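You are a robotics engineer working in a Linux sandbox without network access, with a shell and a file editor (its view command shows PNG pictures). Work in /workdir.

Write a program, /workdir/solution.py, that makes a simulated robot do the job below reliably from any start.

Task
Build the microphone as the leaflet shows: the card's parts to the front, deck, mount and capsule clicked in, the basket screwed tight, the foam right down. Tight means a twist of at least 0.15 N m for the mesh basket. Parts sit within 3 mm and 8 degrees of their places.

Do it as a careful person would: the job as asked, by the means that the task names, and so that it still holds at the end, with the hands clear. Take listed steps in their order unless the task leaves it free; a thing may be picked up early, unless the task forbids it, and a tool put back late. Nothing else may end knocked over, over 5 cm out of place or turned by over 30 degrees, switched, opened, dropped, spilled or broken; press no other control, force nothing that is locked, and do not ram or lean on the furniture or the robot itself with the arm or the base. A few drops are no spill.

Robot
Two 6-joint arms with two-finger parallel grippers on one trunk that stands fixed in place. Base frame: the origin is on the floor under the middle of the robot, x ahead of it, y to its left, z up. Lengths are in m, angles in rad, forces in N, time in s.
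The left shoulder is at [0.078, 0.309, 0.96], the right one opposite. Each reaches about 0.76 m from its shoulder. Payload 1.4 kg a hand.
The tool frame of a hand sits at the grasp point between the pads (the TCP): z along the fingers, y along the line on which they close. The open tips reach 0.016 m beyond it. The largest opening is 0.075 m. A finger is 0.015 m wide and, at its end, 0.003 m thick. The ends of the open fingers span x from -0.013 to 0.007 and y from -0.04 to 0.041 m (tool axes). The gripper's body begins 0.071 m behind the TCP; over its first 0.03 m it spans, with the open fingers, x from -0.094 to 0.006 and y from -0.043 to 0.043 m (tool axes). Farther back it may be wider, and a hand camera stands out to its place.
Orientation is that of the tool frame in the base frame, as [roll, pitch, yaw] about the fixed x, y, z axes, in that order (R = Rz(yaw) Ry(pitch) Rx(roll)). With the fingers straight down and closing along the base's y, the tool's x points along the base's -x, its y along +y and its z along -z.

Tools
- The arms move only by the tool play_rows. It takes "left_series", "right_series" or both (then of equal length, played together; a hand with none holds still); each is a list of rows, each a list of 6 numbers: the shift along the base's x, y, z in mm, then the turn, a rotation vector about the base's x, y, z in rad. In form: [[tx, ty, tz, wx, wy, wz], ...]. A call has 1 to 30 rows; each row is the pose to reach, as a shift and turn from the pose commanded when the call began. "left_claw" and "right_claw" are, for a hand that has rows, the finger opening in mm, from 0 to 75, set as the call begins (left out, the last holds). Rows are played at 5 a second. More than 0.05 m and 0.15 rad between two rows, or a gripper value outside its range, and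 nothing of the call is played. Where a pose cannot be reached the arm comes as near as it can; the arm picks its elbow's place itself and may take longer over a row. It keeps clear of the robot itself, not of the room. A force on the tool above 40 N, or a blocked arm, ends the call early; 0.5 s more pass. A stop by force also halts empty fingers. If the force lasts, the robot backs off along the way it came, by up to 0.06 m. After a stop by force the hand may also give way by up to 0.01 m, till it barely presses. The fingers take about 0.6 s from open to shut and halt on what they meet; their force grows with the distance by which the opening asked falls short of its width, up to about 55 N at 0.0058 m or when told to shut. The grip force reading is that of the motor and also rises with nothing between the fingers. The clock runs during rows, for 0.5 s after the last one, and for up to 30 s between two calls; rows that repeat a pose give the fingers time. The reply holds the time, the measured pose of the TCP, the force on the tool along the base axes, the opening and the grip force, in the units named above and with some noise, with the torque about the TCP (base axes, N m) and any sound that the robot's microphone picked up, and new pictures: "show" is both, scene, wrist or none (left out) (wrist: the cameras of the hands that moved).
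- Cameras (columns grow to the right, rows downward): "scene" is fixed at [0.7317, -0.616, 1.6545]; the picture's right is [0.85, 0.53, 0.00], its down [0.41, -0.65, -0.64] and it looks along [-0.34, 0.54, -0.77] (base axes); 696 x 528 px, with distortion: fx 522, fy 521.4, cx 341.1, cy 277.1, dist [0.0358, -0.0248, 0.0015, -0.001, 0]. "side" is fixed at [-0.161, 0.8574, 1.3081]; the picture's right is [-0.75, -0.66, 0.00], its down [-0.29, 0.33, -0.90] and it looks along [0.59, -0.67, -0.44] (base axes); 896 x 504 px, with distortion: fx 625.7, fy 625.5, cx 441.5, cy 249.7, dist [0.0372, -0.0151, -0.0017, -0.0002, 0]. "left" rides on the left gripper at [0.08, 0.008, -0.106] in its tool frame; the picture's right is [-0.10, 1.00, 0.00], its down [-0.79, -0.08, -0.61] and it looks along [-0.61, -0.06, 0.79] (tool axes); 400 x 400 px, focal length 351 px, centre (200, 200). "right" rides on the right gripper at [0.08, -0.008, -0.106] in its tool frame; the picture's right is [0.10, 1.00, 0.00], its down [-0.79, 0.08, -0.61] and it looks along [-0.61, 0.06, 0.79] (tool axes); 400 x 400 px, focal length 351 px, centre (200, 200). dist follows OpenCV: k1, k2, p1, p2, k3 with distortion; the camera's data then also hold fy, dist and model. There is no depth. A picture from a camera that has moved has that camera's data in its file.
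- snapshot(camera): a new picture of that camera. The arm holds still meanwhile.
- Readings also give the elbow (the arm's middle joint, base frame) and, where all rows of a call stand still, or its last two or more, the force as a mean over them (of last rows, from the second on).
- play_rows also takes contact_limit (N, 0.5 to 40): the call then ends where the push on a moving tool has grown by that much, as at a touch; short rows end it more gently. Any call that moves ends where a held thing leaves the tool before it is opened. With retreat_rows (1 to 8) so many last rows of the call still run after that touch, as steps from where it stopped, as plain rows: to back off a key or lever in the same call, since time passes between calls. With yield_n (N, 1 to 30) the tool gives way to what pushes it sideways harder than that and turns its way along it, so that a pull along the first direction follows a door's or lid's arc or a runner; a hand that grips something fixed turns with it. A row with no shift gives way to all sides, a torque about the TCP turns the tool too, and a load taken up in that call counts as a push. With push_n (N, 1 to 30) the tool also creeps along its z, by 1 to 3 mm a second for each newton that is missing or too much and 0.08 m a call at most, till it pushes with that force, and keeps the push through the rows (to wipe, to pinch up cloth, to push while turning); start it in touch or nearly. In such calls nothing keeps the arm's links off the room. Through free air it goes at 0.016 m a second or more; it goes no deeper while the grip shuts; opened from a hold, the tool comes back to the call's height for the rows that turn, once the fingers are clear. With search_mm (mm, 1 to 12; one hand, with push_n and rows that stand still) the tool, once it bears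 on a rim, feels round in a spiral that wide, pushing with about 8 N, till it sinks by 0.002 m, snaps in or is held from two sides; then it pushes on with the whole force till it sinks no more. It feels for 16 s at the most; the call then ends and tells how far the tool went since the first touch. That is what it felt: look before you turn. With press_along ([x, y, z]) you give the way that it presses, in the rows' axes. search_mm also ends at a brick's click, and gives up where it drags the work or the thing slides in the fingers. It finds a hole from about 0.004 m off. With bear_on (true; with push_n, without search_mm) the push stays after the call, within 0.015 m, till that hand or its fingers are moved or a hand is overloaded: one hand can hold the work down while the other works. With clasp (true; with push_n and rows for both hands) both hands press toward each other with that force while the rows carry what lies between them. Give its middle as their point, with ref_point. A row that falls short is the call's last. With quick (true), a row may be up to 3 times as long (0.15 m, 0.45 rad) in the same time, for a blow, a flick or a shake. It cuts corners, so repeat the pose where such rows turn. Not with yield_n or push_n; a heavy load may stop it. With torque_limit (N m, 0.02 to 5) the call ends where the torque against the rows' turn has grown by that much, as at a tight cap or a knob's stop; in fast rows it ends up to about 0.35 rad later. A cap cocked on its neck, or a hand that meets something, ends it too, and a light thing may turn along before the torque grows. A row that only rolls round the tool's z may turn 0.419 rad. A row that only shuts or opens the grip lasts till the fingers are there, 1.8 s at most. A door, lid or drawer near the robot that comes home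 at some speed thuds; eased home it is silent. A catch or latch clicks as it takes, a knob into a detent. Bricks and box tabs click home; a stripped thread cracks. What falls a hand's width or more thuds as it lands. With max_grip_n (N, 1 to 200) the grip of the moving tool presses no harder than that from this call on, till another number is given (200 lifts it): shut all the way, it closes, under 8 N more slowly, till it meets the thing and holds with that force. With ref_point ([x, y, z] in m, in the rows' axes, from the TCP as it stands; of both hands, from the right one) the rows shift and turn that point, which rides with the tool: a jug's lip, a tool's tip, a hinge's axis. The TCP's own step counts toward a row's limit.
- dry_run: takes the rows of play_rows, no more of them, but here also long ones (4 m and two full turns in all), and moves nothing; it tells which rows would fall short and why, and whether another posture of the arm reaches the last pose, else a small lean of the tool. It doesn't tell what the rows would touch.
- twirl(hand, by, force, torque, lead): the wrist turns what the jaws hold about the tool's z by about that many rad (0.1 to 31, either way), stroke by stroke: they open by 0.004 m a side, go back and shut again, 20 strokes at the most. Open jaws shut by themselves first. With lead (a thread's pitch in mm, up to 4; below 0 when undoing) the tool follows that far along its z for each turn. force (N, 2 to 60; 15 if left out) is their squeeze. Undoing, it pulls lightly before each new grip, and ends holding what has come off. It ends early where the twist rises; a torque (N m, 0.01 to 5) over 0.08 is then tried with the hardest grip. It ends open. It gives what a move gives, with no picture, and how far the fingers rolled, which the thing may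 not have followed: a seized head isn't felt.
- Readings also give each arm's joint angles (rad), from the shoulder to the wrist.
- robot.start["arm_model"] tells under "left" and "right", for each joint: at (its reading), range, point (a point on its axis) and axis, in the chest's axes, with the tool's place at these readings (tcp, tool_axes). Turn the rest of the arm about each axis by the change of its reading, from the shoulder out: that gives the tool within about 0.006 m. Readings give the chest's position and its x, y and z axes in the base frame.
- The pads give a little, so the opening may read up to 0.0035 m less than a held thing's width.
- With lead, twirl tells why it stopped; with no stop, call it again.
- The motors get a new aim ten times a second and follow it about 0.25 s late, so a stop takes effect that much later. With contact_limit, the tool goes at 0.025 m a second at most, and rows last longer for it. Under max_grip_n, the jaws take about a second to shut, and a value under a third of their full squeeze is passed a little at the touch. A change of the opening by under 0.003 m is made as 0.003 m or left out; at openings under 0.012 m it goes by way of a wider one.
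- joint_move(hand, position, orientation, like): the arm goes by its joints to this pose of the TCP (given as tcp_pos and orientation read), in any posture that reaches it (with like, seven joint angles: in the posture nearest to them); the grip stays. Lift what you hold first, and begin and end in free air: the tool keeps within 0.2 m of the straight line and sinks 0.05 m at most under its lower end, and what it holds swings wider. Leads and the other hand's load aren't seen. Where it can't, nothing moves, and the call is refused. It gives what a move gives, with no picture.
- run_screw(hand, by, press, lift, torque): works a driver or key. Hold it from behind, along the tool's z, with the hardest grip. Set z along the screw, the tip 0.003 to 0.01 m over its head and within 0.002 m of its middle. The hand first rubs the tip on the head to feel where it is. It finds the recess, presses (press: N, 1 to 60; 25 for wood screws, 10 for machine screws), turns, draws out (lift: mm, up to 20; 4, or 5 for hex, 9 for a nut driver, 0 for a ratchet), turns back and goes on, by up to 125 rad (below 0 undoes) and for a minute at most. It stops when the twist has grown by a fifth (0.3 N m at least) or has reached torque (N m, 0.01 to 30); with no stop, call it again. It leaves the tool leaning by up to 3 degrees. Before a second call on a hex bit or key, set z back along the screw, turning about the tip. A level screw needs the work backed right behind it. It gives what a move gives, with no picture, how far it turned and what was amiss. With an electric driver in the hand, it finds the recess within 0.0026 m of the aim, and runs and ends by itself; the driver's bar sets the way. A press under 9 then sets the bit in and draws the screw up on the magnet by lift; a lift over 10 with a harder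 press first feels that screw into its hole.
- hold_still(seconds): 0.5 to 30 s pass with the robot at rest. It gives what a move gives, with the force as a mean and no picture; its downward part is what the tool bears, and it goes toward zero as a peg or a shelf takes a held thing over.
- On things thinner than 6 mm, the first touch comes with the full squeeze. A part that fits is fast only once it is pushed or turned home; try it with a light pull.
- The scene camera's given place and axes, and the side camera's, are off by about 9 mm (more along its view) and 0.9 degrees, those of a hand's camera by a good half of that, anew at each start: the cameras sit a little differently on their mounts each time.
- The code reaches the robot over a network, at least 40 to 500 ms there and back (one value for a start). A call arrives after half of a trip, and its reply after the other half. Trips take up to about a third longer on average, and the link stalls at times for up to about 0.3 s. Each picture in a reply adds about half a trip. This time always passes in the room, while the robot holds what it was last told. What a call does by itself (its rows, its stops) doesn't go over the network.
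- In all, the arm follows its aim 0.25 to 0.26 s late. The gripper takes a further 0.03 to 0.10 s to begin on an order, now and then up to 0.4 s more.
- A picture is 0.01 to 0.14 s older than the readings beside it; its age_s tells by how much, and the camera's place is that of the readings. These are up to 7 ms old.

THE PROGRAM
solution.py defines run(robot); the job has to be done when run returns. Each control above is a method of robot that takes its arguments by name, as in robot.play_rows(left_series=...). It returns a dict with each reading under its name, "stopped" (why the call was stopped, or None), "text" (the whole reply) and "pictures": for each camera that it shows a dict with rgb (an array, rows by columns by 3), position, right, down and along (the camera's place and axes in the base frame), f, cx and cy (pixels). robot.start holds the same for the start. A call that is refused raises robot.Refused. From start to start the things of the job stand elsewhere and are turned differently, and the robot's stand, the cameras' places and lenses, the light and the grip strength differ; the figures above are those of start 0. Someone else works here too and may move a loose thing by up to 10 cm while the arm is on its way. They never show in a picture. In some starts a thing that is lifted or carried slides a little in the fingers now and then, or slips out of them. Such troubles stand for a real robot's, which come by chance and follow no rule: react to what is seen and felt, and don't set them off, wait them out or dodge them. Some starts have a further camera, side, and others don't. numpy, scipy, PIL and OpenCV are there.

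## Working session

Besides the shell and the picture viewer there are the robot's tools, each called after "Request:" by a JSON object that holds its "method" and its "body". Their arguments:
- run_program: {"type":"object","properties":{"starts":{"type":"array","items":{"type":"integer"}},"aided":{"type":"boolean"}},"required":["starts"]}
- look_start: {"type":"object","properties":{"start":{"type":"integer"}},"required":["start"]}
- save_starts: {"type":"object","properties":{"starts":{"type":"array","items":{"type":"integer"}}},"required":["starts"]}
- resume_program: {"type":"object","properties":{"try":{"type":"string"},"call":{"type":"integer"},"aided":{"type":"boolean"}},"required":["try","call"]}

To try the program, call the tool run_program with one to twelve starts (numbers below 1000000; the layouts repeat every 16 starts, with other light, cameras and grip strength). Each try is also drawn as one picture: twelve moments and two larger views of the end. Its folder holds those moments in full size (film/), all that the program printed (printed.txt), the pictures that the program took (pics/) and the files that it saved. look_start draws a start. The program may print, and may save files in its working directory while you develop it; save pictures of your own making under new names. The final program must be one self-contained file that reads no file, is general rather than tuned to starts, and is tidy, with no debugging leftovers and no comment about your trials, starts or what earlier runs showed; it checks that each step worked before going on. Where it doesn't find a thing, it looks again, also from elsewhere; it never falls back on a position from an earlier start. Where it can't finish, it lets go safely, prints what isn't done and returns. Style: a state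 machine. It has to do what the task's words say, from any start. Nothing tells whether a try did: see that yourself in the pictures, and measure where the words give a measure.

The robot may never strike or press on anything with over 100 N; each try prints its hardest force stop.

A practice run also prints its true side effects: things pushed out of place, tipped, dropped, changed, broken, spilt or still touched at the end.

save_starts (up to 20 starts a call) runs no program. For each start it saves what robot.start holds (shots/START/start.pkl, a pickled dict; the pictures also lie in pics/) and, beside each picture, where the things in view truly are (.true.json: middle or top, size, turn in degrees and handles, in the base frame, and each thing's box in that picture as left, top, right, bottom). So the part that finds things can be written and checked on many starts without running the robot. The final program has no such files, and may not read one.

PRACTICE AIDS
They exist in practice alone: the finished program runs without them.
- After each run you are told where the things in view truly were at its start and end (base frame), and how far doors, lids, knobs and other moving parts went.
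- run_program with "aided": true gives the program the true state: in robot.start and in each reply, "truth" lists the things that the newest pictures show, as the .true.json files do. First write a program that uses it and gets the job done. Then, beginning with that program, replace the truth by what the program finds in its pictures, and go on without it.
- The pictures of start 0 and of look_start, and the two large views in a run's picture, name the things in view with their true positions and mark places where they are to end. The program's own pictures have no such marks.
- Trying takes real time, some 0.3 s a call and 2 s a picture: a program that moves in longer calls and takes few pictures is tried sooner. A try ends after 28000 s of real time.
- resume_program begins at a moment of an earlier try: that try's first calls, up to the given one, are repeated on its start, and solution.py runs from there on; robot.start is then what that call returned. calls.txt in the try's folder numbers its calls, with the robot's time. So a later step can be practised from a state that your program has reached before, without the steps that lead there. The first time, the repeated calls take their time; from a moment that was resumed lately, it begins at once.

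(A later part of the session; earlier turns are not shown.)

```bash
cd /workdir; wc -l src/*; cat b.sh
```

```text
   175 src/m1_geom.py
   214 src/m2_arm.py
   199 src/m3_plan.py
   147 src/m4_shapes.py
   348 src/m5_vision.py
   162 src/m6_parts.py
   277 src/m7_find.py
   219 src/m8_bench.py
   236 src/m9_choose.py
   192 src/ma_hands.py
   147 src/mb_scout.py
   232 src/mc_fitter.py
   171 src/md_job.py
  2719 total
#!/bin/bash
# usage: b.sh [statefile [extra.py]] -> traced build;  b.sh final -> plain build
cd /workdir
if [ "$1" = final ]; then cat src/m*.py > solution.py; else
cat src/m*.py dev/trace.py > solution.py
if [ -n "$1" ] && [ "$1" != - ]; then python3 -c "
import base64,sys,pickle;b=open('$1','rb').read();print('import base64\nSTATE=pickle.loads(base64.b64decode(%r))'%base64.b64encode(b));print('calls',pickle.loads(b)['calls'],file=sys.stderr)" >> solution.py; else echo "STATE=None" >> solution.py; fi
[ -n "$2" ] && cat $2 >> solution.py
fi
cd /tmp; python3 -c "exec(open('/workdir/solution.py').read())"
```

```bash
cd /workdir; cat src/mc*
```

```text
# ----------------------------------------------------------------------------- fitting parts

LIGHT_GRIP, FIRM_GRIP, BASKET_PUSH = 14, 25, 8
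FREE_TWIST, RISING_TWIST, TIGHT_TWIST = 0.008, 0.01, 0.028
LONGEST_SCREWING = 32
CLICK_FORCES = np.array([18, 21, 24, 28, 32])


def pushing(forces, lever):
    """Wrenches at the TCP for downward forces that act at the end of a lever from it."""
    down = -Z * np.asarray(forces, float)[..., None]
    return np.concatenate(np.broadcast_arrays(down, np.cross(lever, down)), -1)


class Fitter:
    """Puts parts into the microphone with one hand, while the other hand's camera watches."""

    def __init__(self, hands):
        self.hands, self.bench, self.rig = hands, hands.bench, hands.rig

    @staticmethod
    def height(arm):
        """How far the held part is above its home."""
        return (inverse(arm.held.home()) @ arm.pose() @ arm.grip)[2, 3]

    @staticmethod
    def tool_for(arm, rise):
        """The tool's pose that has the held part so far above its home."""
        return arm.held.home() @ frame(Z * rise) @ inverse(arm.grip)

    @staticmethod
    def pitched(arm, q, rise):
        """Joint angles from which the held part is higher by the shoulder's pitch alone."""
        return q + np.multiply.outer(rise / jacobian(q, arm.grip[:3, 3])[2, 1], np.eye(6)[1])

    def look(self, arm, stages=FROM_NEAR):
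        """Measure the held part against the microphone with both cameras."""
        self.hands.check_grip(arm)
        arms, part, stack = [arm, self.rig.other(arm)], arm.held, self.bench.beneath(arm.held)
        grip = arm.grip
        seen = self.bench.examine(arms, [part, *stack], stages=stages)
        if np.average([seen[p].quality for p in stack], weights=[seen[p].points + 1 for p in stack]) < GOOD_MATCH:
            raise Lost(self.bench.foot)
        if seen[part].quality < 0.6:
            if not self.hands.find_in_hand(arm, arms):
                raise Trouble(f"the {part.name} does not show in the hand")
            self.bench.examine(arms, [part, *stack], stages=FROM_NEAR)
        slide = difference(arm.grip, grip)
        if norm(slide[:3]) > 0.008 or norm(slide[3:]) > 0.15:
            raise Trouble(f"the {part.name} has slid in the fingers")

    def hover(self, arm, low):
        """Bring the held part over the microphone, and the other hand to watch it go down so low."""
        part = arm.held
        hover, lowest = self.tool_for(arm, part.mouths[0] + HOVER), self.tool_for(arm, low)
        self.hands.reach(arm, hover)
        mouth = transform(part.home(), Z * part.mouths[0])
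        self.hands.watch(arm, mouth, [hover, lowest, backed_off(lowest, 0.04), shifted(lowest, -Z * 0.04)],
                         mouth - transform(hover, arm.camera_seat()[:3, 3]))
        self.look(arm, FROM_AFAR)

    def align(self, arm, mouth):
        """Bring the held part to where the shoulder's pitch alone takes it into a mouth at that height."""
        def above(rise):
            return arm.pose(self.pitched(arm, arm.joints_for(self.tool_for(arm, mouth)), rise))

        self.rig.glide(arm, above(0.005), 0.004)
        for _ in range(4):
            self.rig.settle(arm, above(0.004), arm.grip[:3, 3], 0.0004, upright=0.25)
            self.look(arm)
            miss = difference(above(self.height(arm) - mouth) @ arm.grip, arm.pose() @ arm.grip)
            if norm(miss[:2]) < 0.0007 and norm(miss[3:]) < 0.035:
                return
        if norm(miss[:2]) > 0.003 or norm(miss[3:]) > 0.1:
            raise Trouble(f"the {arm.held.name} does not come into line")

    def sink(self, arm, rise):
        """Lower the held part to a height without moving it aside."""
        drop = rise - self.height(arm)
        steps = np.linspace(0, drop, 3 + int(abs(drop) / 0.002))[1:]
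        self.rig.follow(arm, self.pitched(arm, arm.joints(), steps), free=False)

    def enter(self, arm, mouth):
        """Try to get the held part into a mouth at that height."""
        for _ in range(4):
            self.align(arm, mouth)
            self.sink(arm, mouth - 0.006)
            for force in (0, 3, 6):
                if force:
                    self.press(arm, force)
                if self.height(arm) < mouth - 0.0022 - 0.0001 * force:
                    return True
            self.rig.relax(arm)
            self.sink(arm, mouth + 0.004)
        return False

    def lower(self, arm, rise):
        """Slide the held part down its guides to a height, or until it stops."""
        while (left := self.height(arm) - rise) > 0.002:
            self.rig.glide(arm, self.tool_for(arm, rise + max(left - 0.012, 0)), 0.004, free=False)
            if self.height(arm) - rise > left - 0.001:
                return

    def press(self, arm, force):
        """Push the held part straight down for a moment."""
        forces = force * np.array([0.3, 0.55, 0.75, 0.9, 1, 1, 1, 0.7, 0.35, 0])
        self.rig.follow(arm, [arm.joints()] * len(forces), pushing(forces, arm.pose()[:3, :3] @ arm.grip[:3, 3]))

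    def push_home(self, arm):
        """Push the held part to its seat; one that clicks in is pushed ever harder till all the clips have caught."""
        part = arm.held
        self.lower(arm, 0.002 if part.click else part.engaged)
        self.press(arm, 6 if part.click else 3)
        for force in CLICK_FORCES[CLICK_FORCES >= part.click]:
            if part.click and self.bench.open_clips(part) > 0:
                self.rig.grip(arm, 0, max(part.squeeze, 2 * force))
                self.press(arm, force)

    def insert(self, arm, through):
        """Bring the held part into its guides, and with through right down to its seat. Ends with it let go."""
        part = arm.held
        low = 0.0 if through else part.engaged
        self.hover(arm, low)
        if not self.enter(arm, part.mouths[0]):
            raise Trouble(f"the {part.name} does not go in")
        for mouth in part.mouths[1:]:
            self.lower(arm, mouth + 0.006)
            if mouth < part.engaged:
                self.align(arm, mouth)
                self.sink(arm, part.engaged)
            elif not self.enter(arm, mouth):
                self.sink(arm, mouth - 0.002)
        if through and part.click:
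            self.push_home(arm)
        else:
            self.lower(arm, part.engaged)
            if part.click:
                self.press(arm, 3)
        self.hands.let_go(arm)

    def measure(self, part, arm):
        """See how far down its guides a part has gone."""
        seen = self.bench.examine([arm], [part, *self.bench.beneath(part)], {part: SEATING}, FROM_AFAR, part.way_home())
        if seen[part].quality < GOOD_MATCH or not part.is_guided():
            raise Lost(part)
        part.pose = part.likest(part.pose, part.home())

    def tamp(self, part):
        """Press a part down by its top, with the fingertips."""
        arm, tool = Chooser(self.bench, part).tamping()
        self.hands.get_ready(arm, TAMPING_OPENING)
        self.hands.reach(arm, shifted(tool, Z * 0.03))
        self.rig.glide(arm, shifted(tool, Z * 0.004))
        self.rig.settle(arm, shifted(tool, Z * 0.003), Z * FINGER_TIP, 0.001)
        force = 2
        while force < 11 and (drop := tool[2, 3] - arm.pose()[2, 3]) < part.rise() + 0.003:
            push = pushing(force, tool[:3, :3] @ [TIP_HALF, 0, FINGER_TIP])
            self.rig.follow(arm, [arm.joints_for(shifted(tool, -Z * (drop + 0.002)))], push)
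            force += 2 * (tool[2, 3] - arm.pose()[2, 3] < drop + 0.002)
        self.rig.relax(arm)
        self.rig.glide(arm, shifted(tool, Z * 0.02))

    def twist(self, arm, axis, first, last, push=BASKET_PUSH):
        """Turn the hand slowly clockwise round an upright axis, from wherever the held thing has drawn it."""
        def turn(angles):
            return frame(axis) @ turned(Z, -angles) @ frame(-axis) @ arm.pose()

        rows = 3 + int(np.abs(arm.joints_for(turn(last)) - arm.joints())[:5].max() / 0.025)
        tools = turn(np.linspace(first, last, rows + 1)[1:])
        self.rig.follow(arm, arm.joints_for(tools), pushing(push, axis - tools[:, :3, 3]))

    def stroke(self, arm, axis, length, shortfalls):
        """Turn the basket by up to so much. Returns how far it went, and whether it has become tight.

        The soft joints fall short of the turn in proportion to the twist; shortfalls gathers by how much.
        """
        clips, asked, done, excess = self.rig.clips(), 0.0, 0.0, 0.0
        while asked < length - STROKE_STEP / 2 and excess < TIGHT_TWIST and self.rig.clips() >= clips:
            if excess > RISING_TWIST:
                self.rig.grip(arm, 0, FIRM_GRIP)
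            before, step = arm.pose(), STROKE_STEP * (1 if excess > RISING_TWIST or asked > length - 0.15 else 2)
            self.twist(arm, axis, asked - done, asked - done + step)
            asked, done = asked + step, done + difference(before, arm.pose())[5]
            shortfalls.append(asked - done)
            excess = shortfalls[-1] - min(np.median(shortfalls), 2 * FREE_TWIST)
        self.rig.relax(arm)
        return done, excess >= TIGHT_TWIST

    def coax(self, arm, basket, axis):
        """Turn the basket a little and let it go again, for as long as the deck's clip has not caught again."""
        for turn in (-0.05, -0.1, -0.1, 0.1, 0.1):
            if self.bench.open_clips(basket) > 0:
                self.rig.grip(arm, 0, LIGHT_GRIP)
                self.twist(arm, axis, 0, turn, 0)
                self.rig.relax(arm)
                self.rig.grip(arm, basket.holds.widths[0] + STROKE_OPENING, rows=5)

    def tighten(self, basket):
        """Screw the basket down, stroke by stroke. Returns whether the twist shows it to be tight."""
        arm, holds = Chooser(self.bench, basket).screwing_stroke()
        if arm is None:
            raise Trouble("no hand can turn the basket")
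        width, middle = basket.holds.widths[0], len(holds) // 2
        self.hands.get_ready(arm, width + LOOKING_OPENING)
        self.hands.reach(arm, backed_off(shifted(holds[middle], basket.pose[:3, 3]), STANDOFF))
        self.measure(basket, arm)
        axis = basket.pose[:3, 3]
        tools = shifted(holds, axis)
        self.rig.glide(arm, tools[middle])
        self.coax(arm, basket, axis)
        shortfalls, turn, tight = [FREE_TWIST] * 3, 0.0, False
        while turn < LONGEST_SCREWING and not tight and self.bench.open_clips(basket) <= 0:
            self.rig.follow(arm, self.back_along(arm, tools, 0))
            self.rig.settle(arm, tools[0], tolerance=0.0007, tries=3)
            self.rig.grip(arm, 0, LIGHT_GRIP)
            if abs(arm.opening - width) > 0.005:
                raise Trouble("the fingers missed the basket")
            angle, tight = self.stroke(arm, axis, (len(tools) - 1) * STROKE_STEP, shortfalls)
            turn += angle
            self.rig.grip(arm, width + STROKE_OPENING, rows=3)
            self.coax(arm, basket, axis)
        self.rig.follow(arm, self.back_along(arm, tools, middle))
        self.hands.withdraw(arm)
        return tight

    @staticmethod
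    def back_along(arm, tools, goal):
        """The joint path along a stroke from where the arm is to the pose with that number."""
        path = arm.joints_for(tools)
        return path[np.linspace(k := travel(arm.joints(), path).argmin(), goal, abs(k - goal) + 1).round().astype(int)]
```

```bash
cd /workdir; cat src/m2* src/md*
```

```text
# ----------------------------------------------------------------------------- the arms

STIFFNESS = np.array([80., 80, 80, 10, 10, 10])
FRICTION_LAG = np.array([[7., 22, 14, 20, 18, 17], [7, 32, 20, 23, 18, 17]]) * 1e-3
JOINT_JERK = np.array([1., 2, 2, 2.5, 2.5, 2.5]) * 1e-3
JOINT_SETS = np.array(list(itertools.product((0., 1.), repeat=6)))[1:]
HAND_MASS_CENTRE = np.array([-0.03, 0, -0.1])
WIDE_OPEN = 0.075

# What the readings leave out: joint offsets, the shoulder's and the camera's seats, and sag.
ARM_ERROR_MEAN = np.r_[np.zeros(10), -0.008, np.zeros(7), 0.028, 0.0, 0.125, 0.15, 0.15]
ARM_ERROR_SPREAD = np.r_[0.02, 0.02, 0.02, 0.045, 0.035, 0.035, [0.006] * 3, 0.006, 0.01, 0.002,
                         [0.005] * 3, [0.008] * 3, 0.02, 0.015, 0.05, 0.04, 0.03]


class Trouble(Exception):
    """A step did not work out."""


class Unknown:
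    """A Gaussian belief about some numbers, with the best guess in value."""

    def __init__(self, spread, mean=0.0):
        self.root = np.diag(spread)
        self.mean = np.zeros(len(spread)) + mean
        self.value = self.mean.copy()


def compliance(q, point):
    """How far the TCP gives for each newton of an upright force at a point of the tool."""
    return norm(jacobian(q)[..., :3, :] @ (jacobian(q, point)[..., 2, :] / STIFFNESS)[..., None] @ np.ones(1))


def bent_joints(motors, errors):
    """True joint angles for motor angles, given the arm's errors."""
    tool, places, axes = chain(motors)
    levers = transform(tool, HAND_MASS_CENTRE)[..., None, :] - places
    load = (axes * np.cross(levers, -Z)).sum(-1)
    return motors + errors[..., :6] + load * np.insert(errors[..., 18:], 0, 0, -1)


class Arm:
    """One arm: its readings, its last command and the calibration that links them to the room."""

    def __init__(self, hand, reply):
        self.hand = hand
        self.errors = Unknown(ARM_ERROR_SPREAD, ARM_ERROR_MEAN)
        self.trim = np.eye(4)
        self.lag = FRICTION_LAG
        self.read(reply)
        self.command = self.motors
        picture = reply["pictures"][hand]
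        camera = frame(picture["position"], np.array([picture[k] for k in ("right", "down", "along")]).T)
        self.mount = inverse(self.nominal_pose(self.motors)) @ camera
        self.held, self.grip, self.width, self.burden = None, np.eye(4), 0.0, 0.0

    def _read_motors(self, reply):
        q = np.array(reply[self.hand + "_joint angles"])[[0, 1, 3, 4, 5, 6]]
        q = (q - [0, 0, 0, 0, np.pi / 2, 0]) * JOINT_SIGN[self.hand]
        roll, pitch, yaw = reply[self.hand + "_orientation"]
        pose = frame(reply[self.hand + "_tcp_pos"], about(Z, yaw) @ about(Y, pitch) @ about(X, roll))
        weight = np.array([7., 7, 7, 1, 1, 1])
        A = np.vstack([jacobian(q) * weight[:, None], np.eye(6)])
        b = np.r_[difference(pose, self.nominal_pose(q)) * weight, np.zeros(6)]
        return q + np.linalg.lstsq(A, b, rcond=None)[0]

    def read(self, reply):
        self.motors = self._read_motors(reply)
        self.opening = reply[self.hand + "_grip_width"]
        self.force = np.array(reply[self.hand + "_contact_force"])
        self.torque = np.array(reply[self.hand + "_wrist_torque"])

    def nominal_pose(self, motors):
        return shifted(chain(motors)[0], SHOULDER[self.hand])

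    def base(self, errors=None):
        errors = self.errors.value if errors is None else errors
        return shifted(small_motion(errors[..., 6:12]), SHOULDER[self.hand])

    def camera_seat(self, errors=None):
        errors = self.errors.value if errors is None else errors
        return self.mount @ small_motion(errors[..., 12:18])

    def joints(self):
        return bent_joints(self.motors, self.errors.value)

    def pose(self, q=None):
        return self.base() @ chain(self.joints() if q is None else q)[0] @ self.trim

    def motors_for(self, q):
        motors = q - self.errors.value[:6]
        return motors - (bent_joints(motors, self.errors.value) - q)

    def solve(self, poses):
        """True joint angles for tool poses, and how far they stay within the joints' ranges."""
        q = solve_joints(inverse(self.base()) @ poses @ inverse(self.trim))
        motors = q - self.errors.value[:6]
        room = np.minimum(motors - JOINT_LOW, JOINT_HIGH - motors).min(-1)
        return np.nan_to_num(q), np.nan_to_num(room, nan=-1.0)

    def joints_for(self, poses):
        q, room = self.solve(poses)
        if np.min(room) < -0.03:
            raise Trouble("a pose is out of reach")
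        return q


class Rig:
    """Both arms, driven in joint space through the robot's pose rows."""

    def __init__(self, robot):
        self.robot = robot
        self.reply = robot.start
        self.arms = {hand: Arm(hand, robot.start) for hand in HANDS}
        self.sounds = collections.Counter()

    def other(self, arm):
        return next(a for a in self.arms.values() if a is not arm)

    def call(self, control, **arguments):
        self.reply = getattr(self.robot, control)(**arguments)
        for arm in self.arms.values():
            arm.read(self.reply)
        self.sounds.update(re.findall(r"\w+", str(self.reply.get("heard"))))
        return self.reply

    def clips(self):
        """How many clips are fast, going by the sounds of their catching and letting go."""
        return self.sounds["snap"] - self.sounds["pop"]

    def synchronise(self, arm):
        """Make the robot's idea of the commanded pose the same as this program's."""
        motors = np.clip(arm.motors, JOINT_LOW - 0.04, JOINT_HIGH + 0.04)
        T = arm.nominal_pose(motors)
        angles = [np.arctan2(T[2, 1], T[2, 2]), -np.arcsin(T[2, 0]), np.arctan2(T[1, 0], T[0, 0])]
        arm.command, arm.burden = motors, 0.0
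        self.call("joint_move", hand=arm.hand, position=T[:3, 3].tolist(), orientation=[float(a) for a in angles],
                  like=list(self.reply[arm.hand + "_joint angles"]))

    def play(self, arm, commands, **options):
        """Play motor commands, one for each row. Returns why the robot stopped early, or None."""
        commands = np.clip(commands, JOINT_LOW - 0.04, JOINT_HIGH + 0.04)
        rows = [arm.command]
        for command in commands:
            step = difference(arm.nominal_pose(command), arm.nominal_pose(rows[-1]))
            parts = 1 + int(max(norm(step[:3]) / 0.042, norm(step[3:]) / 0.13))
            rows.extend(np.linspace(rows[-1], command, parts + 1)[1:])
        for first in range(1, len(rows), 30):
            batch = np.array(rows[first:first + 30])
            series = difference(arm.nominal_pose(batch), arm.nominal_pose(arm.command)) * [1e3, 1e3, 1e3, 1, 1, 1]
            reply = self.call("play_rows", **{arm.hand + "_series": series.tolist()}, **options)
            arm.command = batch[-1]
            if reply["stopped"] or "out of reach" in reply["text"]:
                self.synchronise(arm)
                return reply["stopped"] or "out of reach"
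        return None

    def follow(self, arm, path, push=None, free=True, **options):
        """Move along true joint angles, leading each joint by what its friction and its load hold back.

        push is a force and torque on the tool's surroundings, for each row, that is kept up at the end.
        After a free move, what the joints fell short by improves the estimate of their friction.
        """
        path = np.asarray(path)
        steps = np.diff([arm.joints(), *path], axis=0)
        way = np.sign(steps) * (np.abs(steps).sum(0) > 0.0015)
        motors = arm.motors_for(path)
        wrench = np.r_[Z * arm.burden, ORIGIN] + (0 if push is None else push)
        strained = motors + np.einsum("...ij,...i->...j", jacobian(path), wrench) / STIFFNESS
        commands = strained + np.where(way > 0, arm.lag[0], arm.lag[1]) * way
        stopped = self.play(arm, [*commands, commands[-1], commands[-1], *[strained[-1]] * (1 + bool(arm.burden))], **options)
        if stopped:
            raise Trouble(f"a move ended early ({stopped})")
        if free and push is None and not arm.burden:
            short = np.clip((motors[-1] - arm.motors) * way[-1], -0.01, 0.01)
            arm.lag = np.clip(arm.lag + 0.7 * short * [way[-1] > 0, way[-1] < 0], -0.005, 0.055)

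    def glide(self, arm, goal, step=0.01, **options):
        """Move the tool to a pose in a straight line."""
        start = arm.pose()
        change = difference(goal, start)
        rows = 2 + int((norm(change[:3]) + 0.1 * norm(change[3:])) / step)
        t = np.linspace(0, 1, rows + 1)[1:, None]
        self.follow(arm, arm.joints_for(nudged(start, change * (1.5 * t - 0.5 * t ** 3))), **options)

    def settle(self, arm, goal, point=ORIGIN, tolerance=0.0005, tries=8, upright=0.7):
        """Bring a point of the tool to its place by small steps of as few joints as will do."""
        weight = np.array([1, 1, upright, 0.03, 0.03, 0.03])
        for _ in range(tries):
            error = difference(goal @ frame(point), arm.pose() @ frame(point)) * weight
            J = jacobian(arm.joints(), point) * weight[:, None]
            used = J * JOINT_SETS[:, None]
            steps = np.linalg.solve(np.swapaxes(used, 1, 2) @ used + 1e-5 * np.eye(6), (error @ used)[..., None])[..., 0]
            left = np.hypot(norm(steps @ J.T - error), norm(JOINT_SETS * norm(J.T) * JOINT_JERK))
            if norm(error) < max(tolerance, left.min()):
                break
            self.follow(arm, [arm.joints() + steps[left.argmin()]])
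        return norm(difference(goal @ frame(point), arm.pose() @ frame(point))[:3])

    def relax(self, arm):
        """Take the strain out of the joints."""
        arm.burden = 0.0
        self.play(arm, np.linspace(arm.command, arm.motors, 5)[1:])

    def grip(self, arm, opening, force=200, rows=1):
        options = {arm.hand + "_claw": float(np.clip(opening, 0, WIDE_OPEN) * 1e3), "max_grip_n": force}
        return self.play(arm, [arm.command] * rows, **options)

    def photograph(self, *arms):
        """New pictures from these arms' cameras."""
        rows = {arm.hand + "_series": [[0.0] * 6] for arm in arms}
        return self.call("play_rows", show="wrist", **rows)["pictures"]


# ----------------------------------------------------------------------------- the job

MOST_TROUBLES, MOST_MOVES, MOST_PUSHES = 9, 14, 4
SEATED = 0.0022


class State(enum.Enum):
    SURVEY = "survey"
    LOCATE = "locate"
    CHOOSE = "choose"
    TAKE = "take"
    SET_DOWN = "set_down"
    INSERT = "insert"
    CHECK = "check"
    PUSH_HOME = "push_home"
    TIGHTEN = "tighten"
    NEXT_PART = "next_part"
    RECOVER = "recover"
    FINISH = "finish"
    GIVE_UP = "give_up"


class Job:
    """The state machine. Each state is a method that does one step, checks it and returns the next state."""

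    def __init__(self, robot):
        self.robot, self.rig = robot, Rig(robot)
        self.bench = Bench(self.rig)
        self.hands = Hands(self.bench)
        self.scout, self.fitter = Scout(self.hands), Fitter(self.hands)
        self.to_do = list(self.bench.parts)
        self.site = self.move = self.aim = None
        self.counts = collections.Counter()

    @property
    def part(self):
        return self.to_do[0]

    def run(self, state=State.SURVEY):
        while state:
            try:
                state = getattr(self, state.value)()
            except (Trouble, self.robot.Refused) as trouble:
                print(f"{state.value}: {trouble}")
                state = self.after(state, trouble)
        print("Not done: " + ", ".join(part.name for part in self.to_do) if self.to_do else "The microphone is built.")

    def after(self, state, trouble):
        """The state that deals with a trouble."""
        if isinstance(trouble, Lost):
            self.bench.lose(trouble.part)
        elif state in (State.TAKE, State.SET_DOWN, State.INSERT):
            self.bench.failures.append((self.move.arm.hand, self.aim))
        self.counts["troubles"] += 1
        if state in (State.FINISH, State.GIVE_UP):
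            return state if self.counts["troubles"] < MOST_TROUBLES + 3 else None
        return State.RECOVER if self.counts["troubles"] <= MOST_TROUBLES else State.GIVE_UP

    def survey(self):
        for arm in self.rig.arms.values():
            self.rig.synchronise(arm)
        self.bench.lost = self.scout.survey()
        return State.LOCATE

    def locate(self):
        for part in list(self.bench.lost):
            self.scout.locate(part)
            self.bench.lost.remove(part)
        return State.CHOOSE

    def choose(self):
        part, bench = self.part, self.bench
        if not bench.holder(part):
            if part.is_guided():
                return State.CHECK
            if part.shape is MOUNT and abs(part.pose[2, 2]) < 0.7:
                self.scout.tell_ends(part)
        self.counts["moves"] += 1
        chooser = Chooser(bench, part)
        if part is bench.foot:
            self.site = chooser.building_site() if self.site is None else self.site
            self.move = chooser.toward(self.site) if self.counts["moves"] < 6 else None
        else:
            self.move = chooser.next_move() if self.counts["moves"] <= MOST_MOVES else None
        if not self.move and chooser.holder:
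            self.move = chooser.putting_down()
        if self.move:
            return State.TAKE
        if part is bench.foot and not chooser.holder:
            return State.NEXT_PART
        raise Trouble(f"no hand has a way to move the {part.name}")

    def take(self):
        arm = self.move.arm
        self.aim = self.part.pose @ inverse(self.move.turn) @ self.move.hold
        if arm.held:
            arm.grip = arm.grip @ inverse(self.move.turn)
        else:
            self.hands.take(self.part, self.move)
            self.hands.lift(arm)
        return State.INSERT if self.move.goal is None else State.SET_DOWN

    def set_down(self):
        self.aim = self.move.goal @ self.move.hold
        self.hands.put(self.move.arm, self.move.goal)
        return State.CHOOSE

    def insert(self):
        self.aim = self.part.home() @ self.move.hold
        self.fitter.insert(self.move.arm, self.move.through)
        return State.CHECK

    def check(self):
        part = self.part
        self.fitter.measure(part, self.scout.face(part))
        if part not in self.bench.built:
            self.bench.built.append(part)
        clipped = self.bench.open_clips(part) <= 0
        if part.shape is BASKET and not (self.counts["tight"] and clipped):
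            return State.TIGHTEN if part.rise() < part.engaged + SEATED else State.PUSH_HOME
        return State.NEXT_PART if part.rise() < SEATED and (clipped or not part.click) else State.PUSH_HOME

    def push_home(self):
        part = self.part
        self.counts["pushes"] += 1
        if self.counts["pushes"] > MOST_PUSHES:
            return State.GIVE_UP
        move = Chooser(self.bench, part).straight_home(part.turns[:1]) if part.squeeze else None
        if move:
            self.hands.take(part, move)
            self.fitter.push_home(move.arm)
            self.hands.let_go(move.arm)
        else:
            self.fitter.tamp(part)
        return State.CHECK

    def tighten(self):
        self.counts["tight"] = self.fitter.tighten(self.part)
        if self.bench.open_clips(self.part) > 0:
            raise Trouble("the deck has come out of its clip")
        if not self.counts["tight"]:
            raise Trouble("the basket does not get tight")
        return State.CHECK

    def next_part(self):
        self.to_do.pop(0)
        self.counts.clear()
        self.bench.failures.clear()
        return State.CHOOSE if self.to_do else State.FINISH

    def recover(self):
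        for arm in self.rig.arms.values():
            self.hands.come_clear(arm)
        return State.SURVEY if self.bench.foot.pose is None else State.LOCATE

    def finish(self):
        for arm in self.rig.arms.values():
            self.hands.park(arm)

    def give_up(self):
        for arm in self.rig.arms.values():
            self.hands.come_clear(arm)
            if arm.held:
                self.hands.lay_down(arm)
        return State.FINISH


def run(robot):
    Job(robot).run()
```

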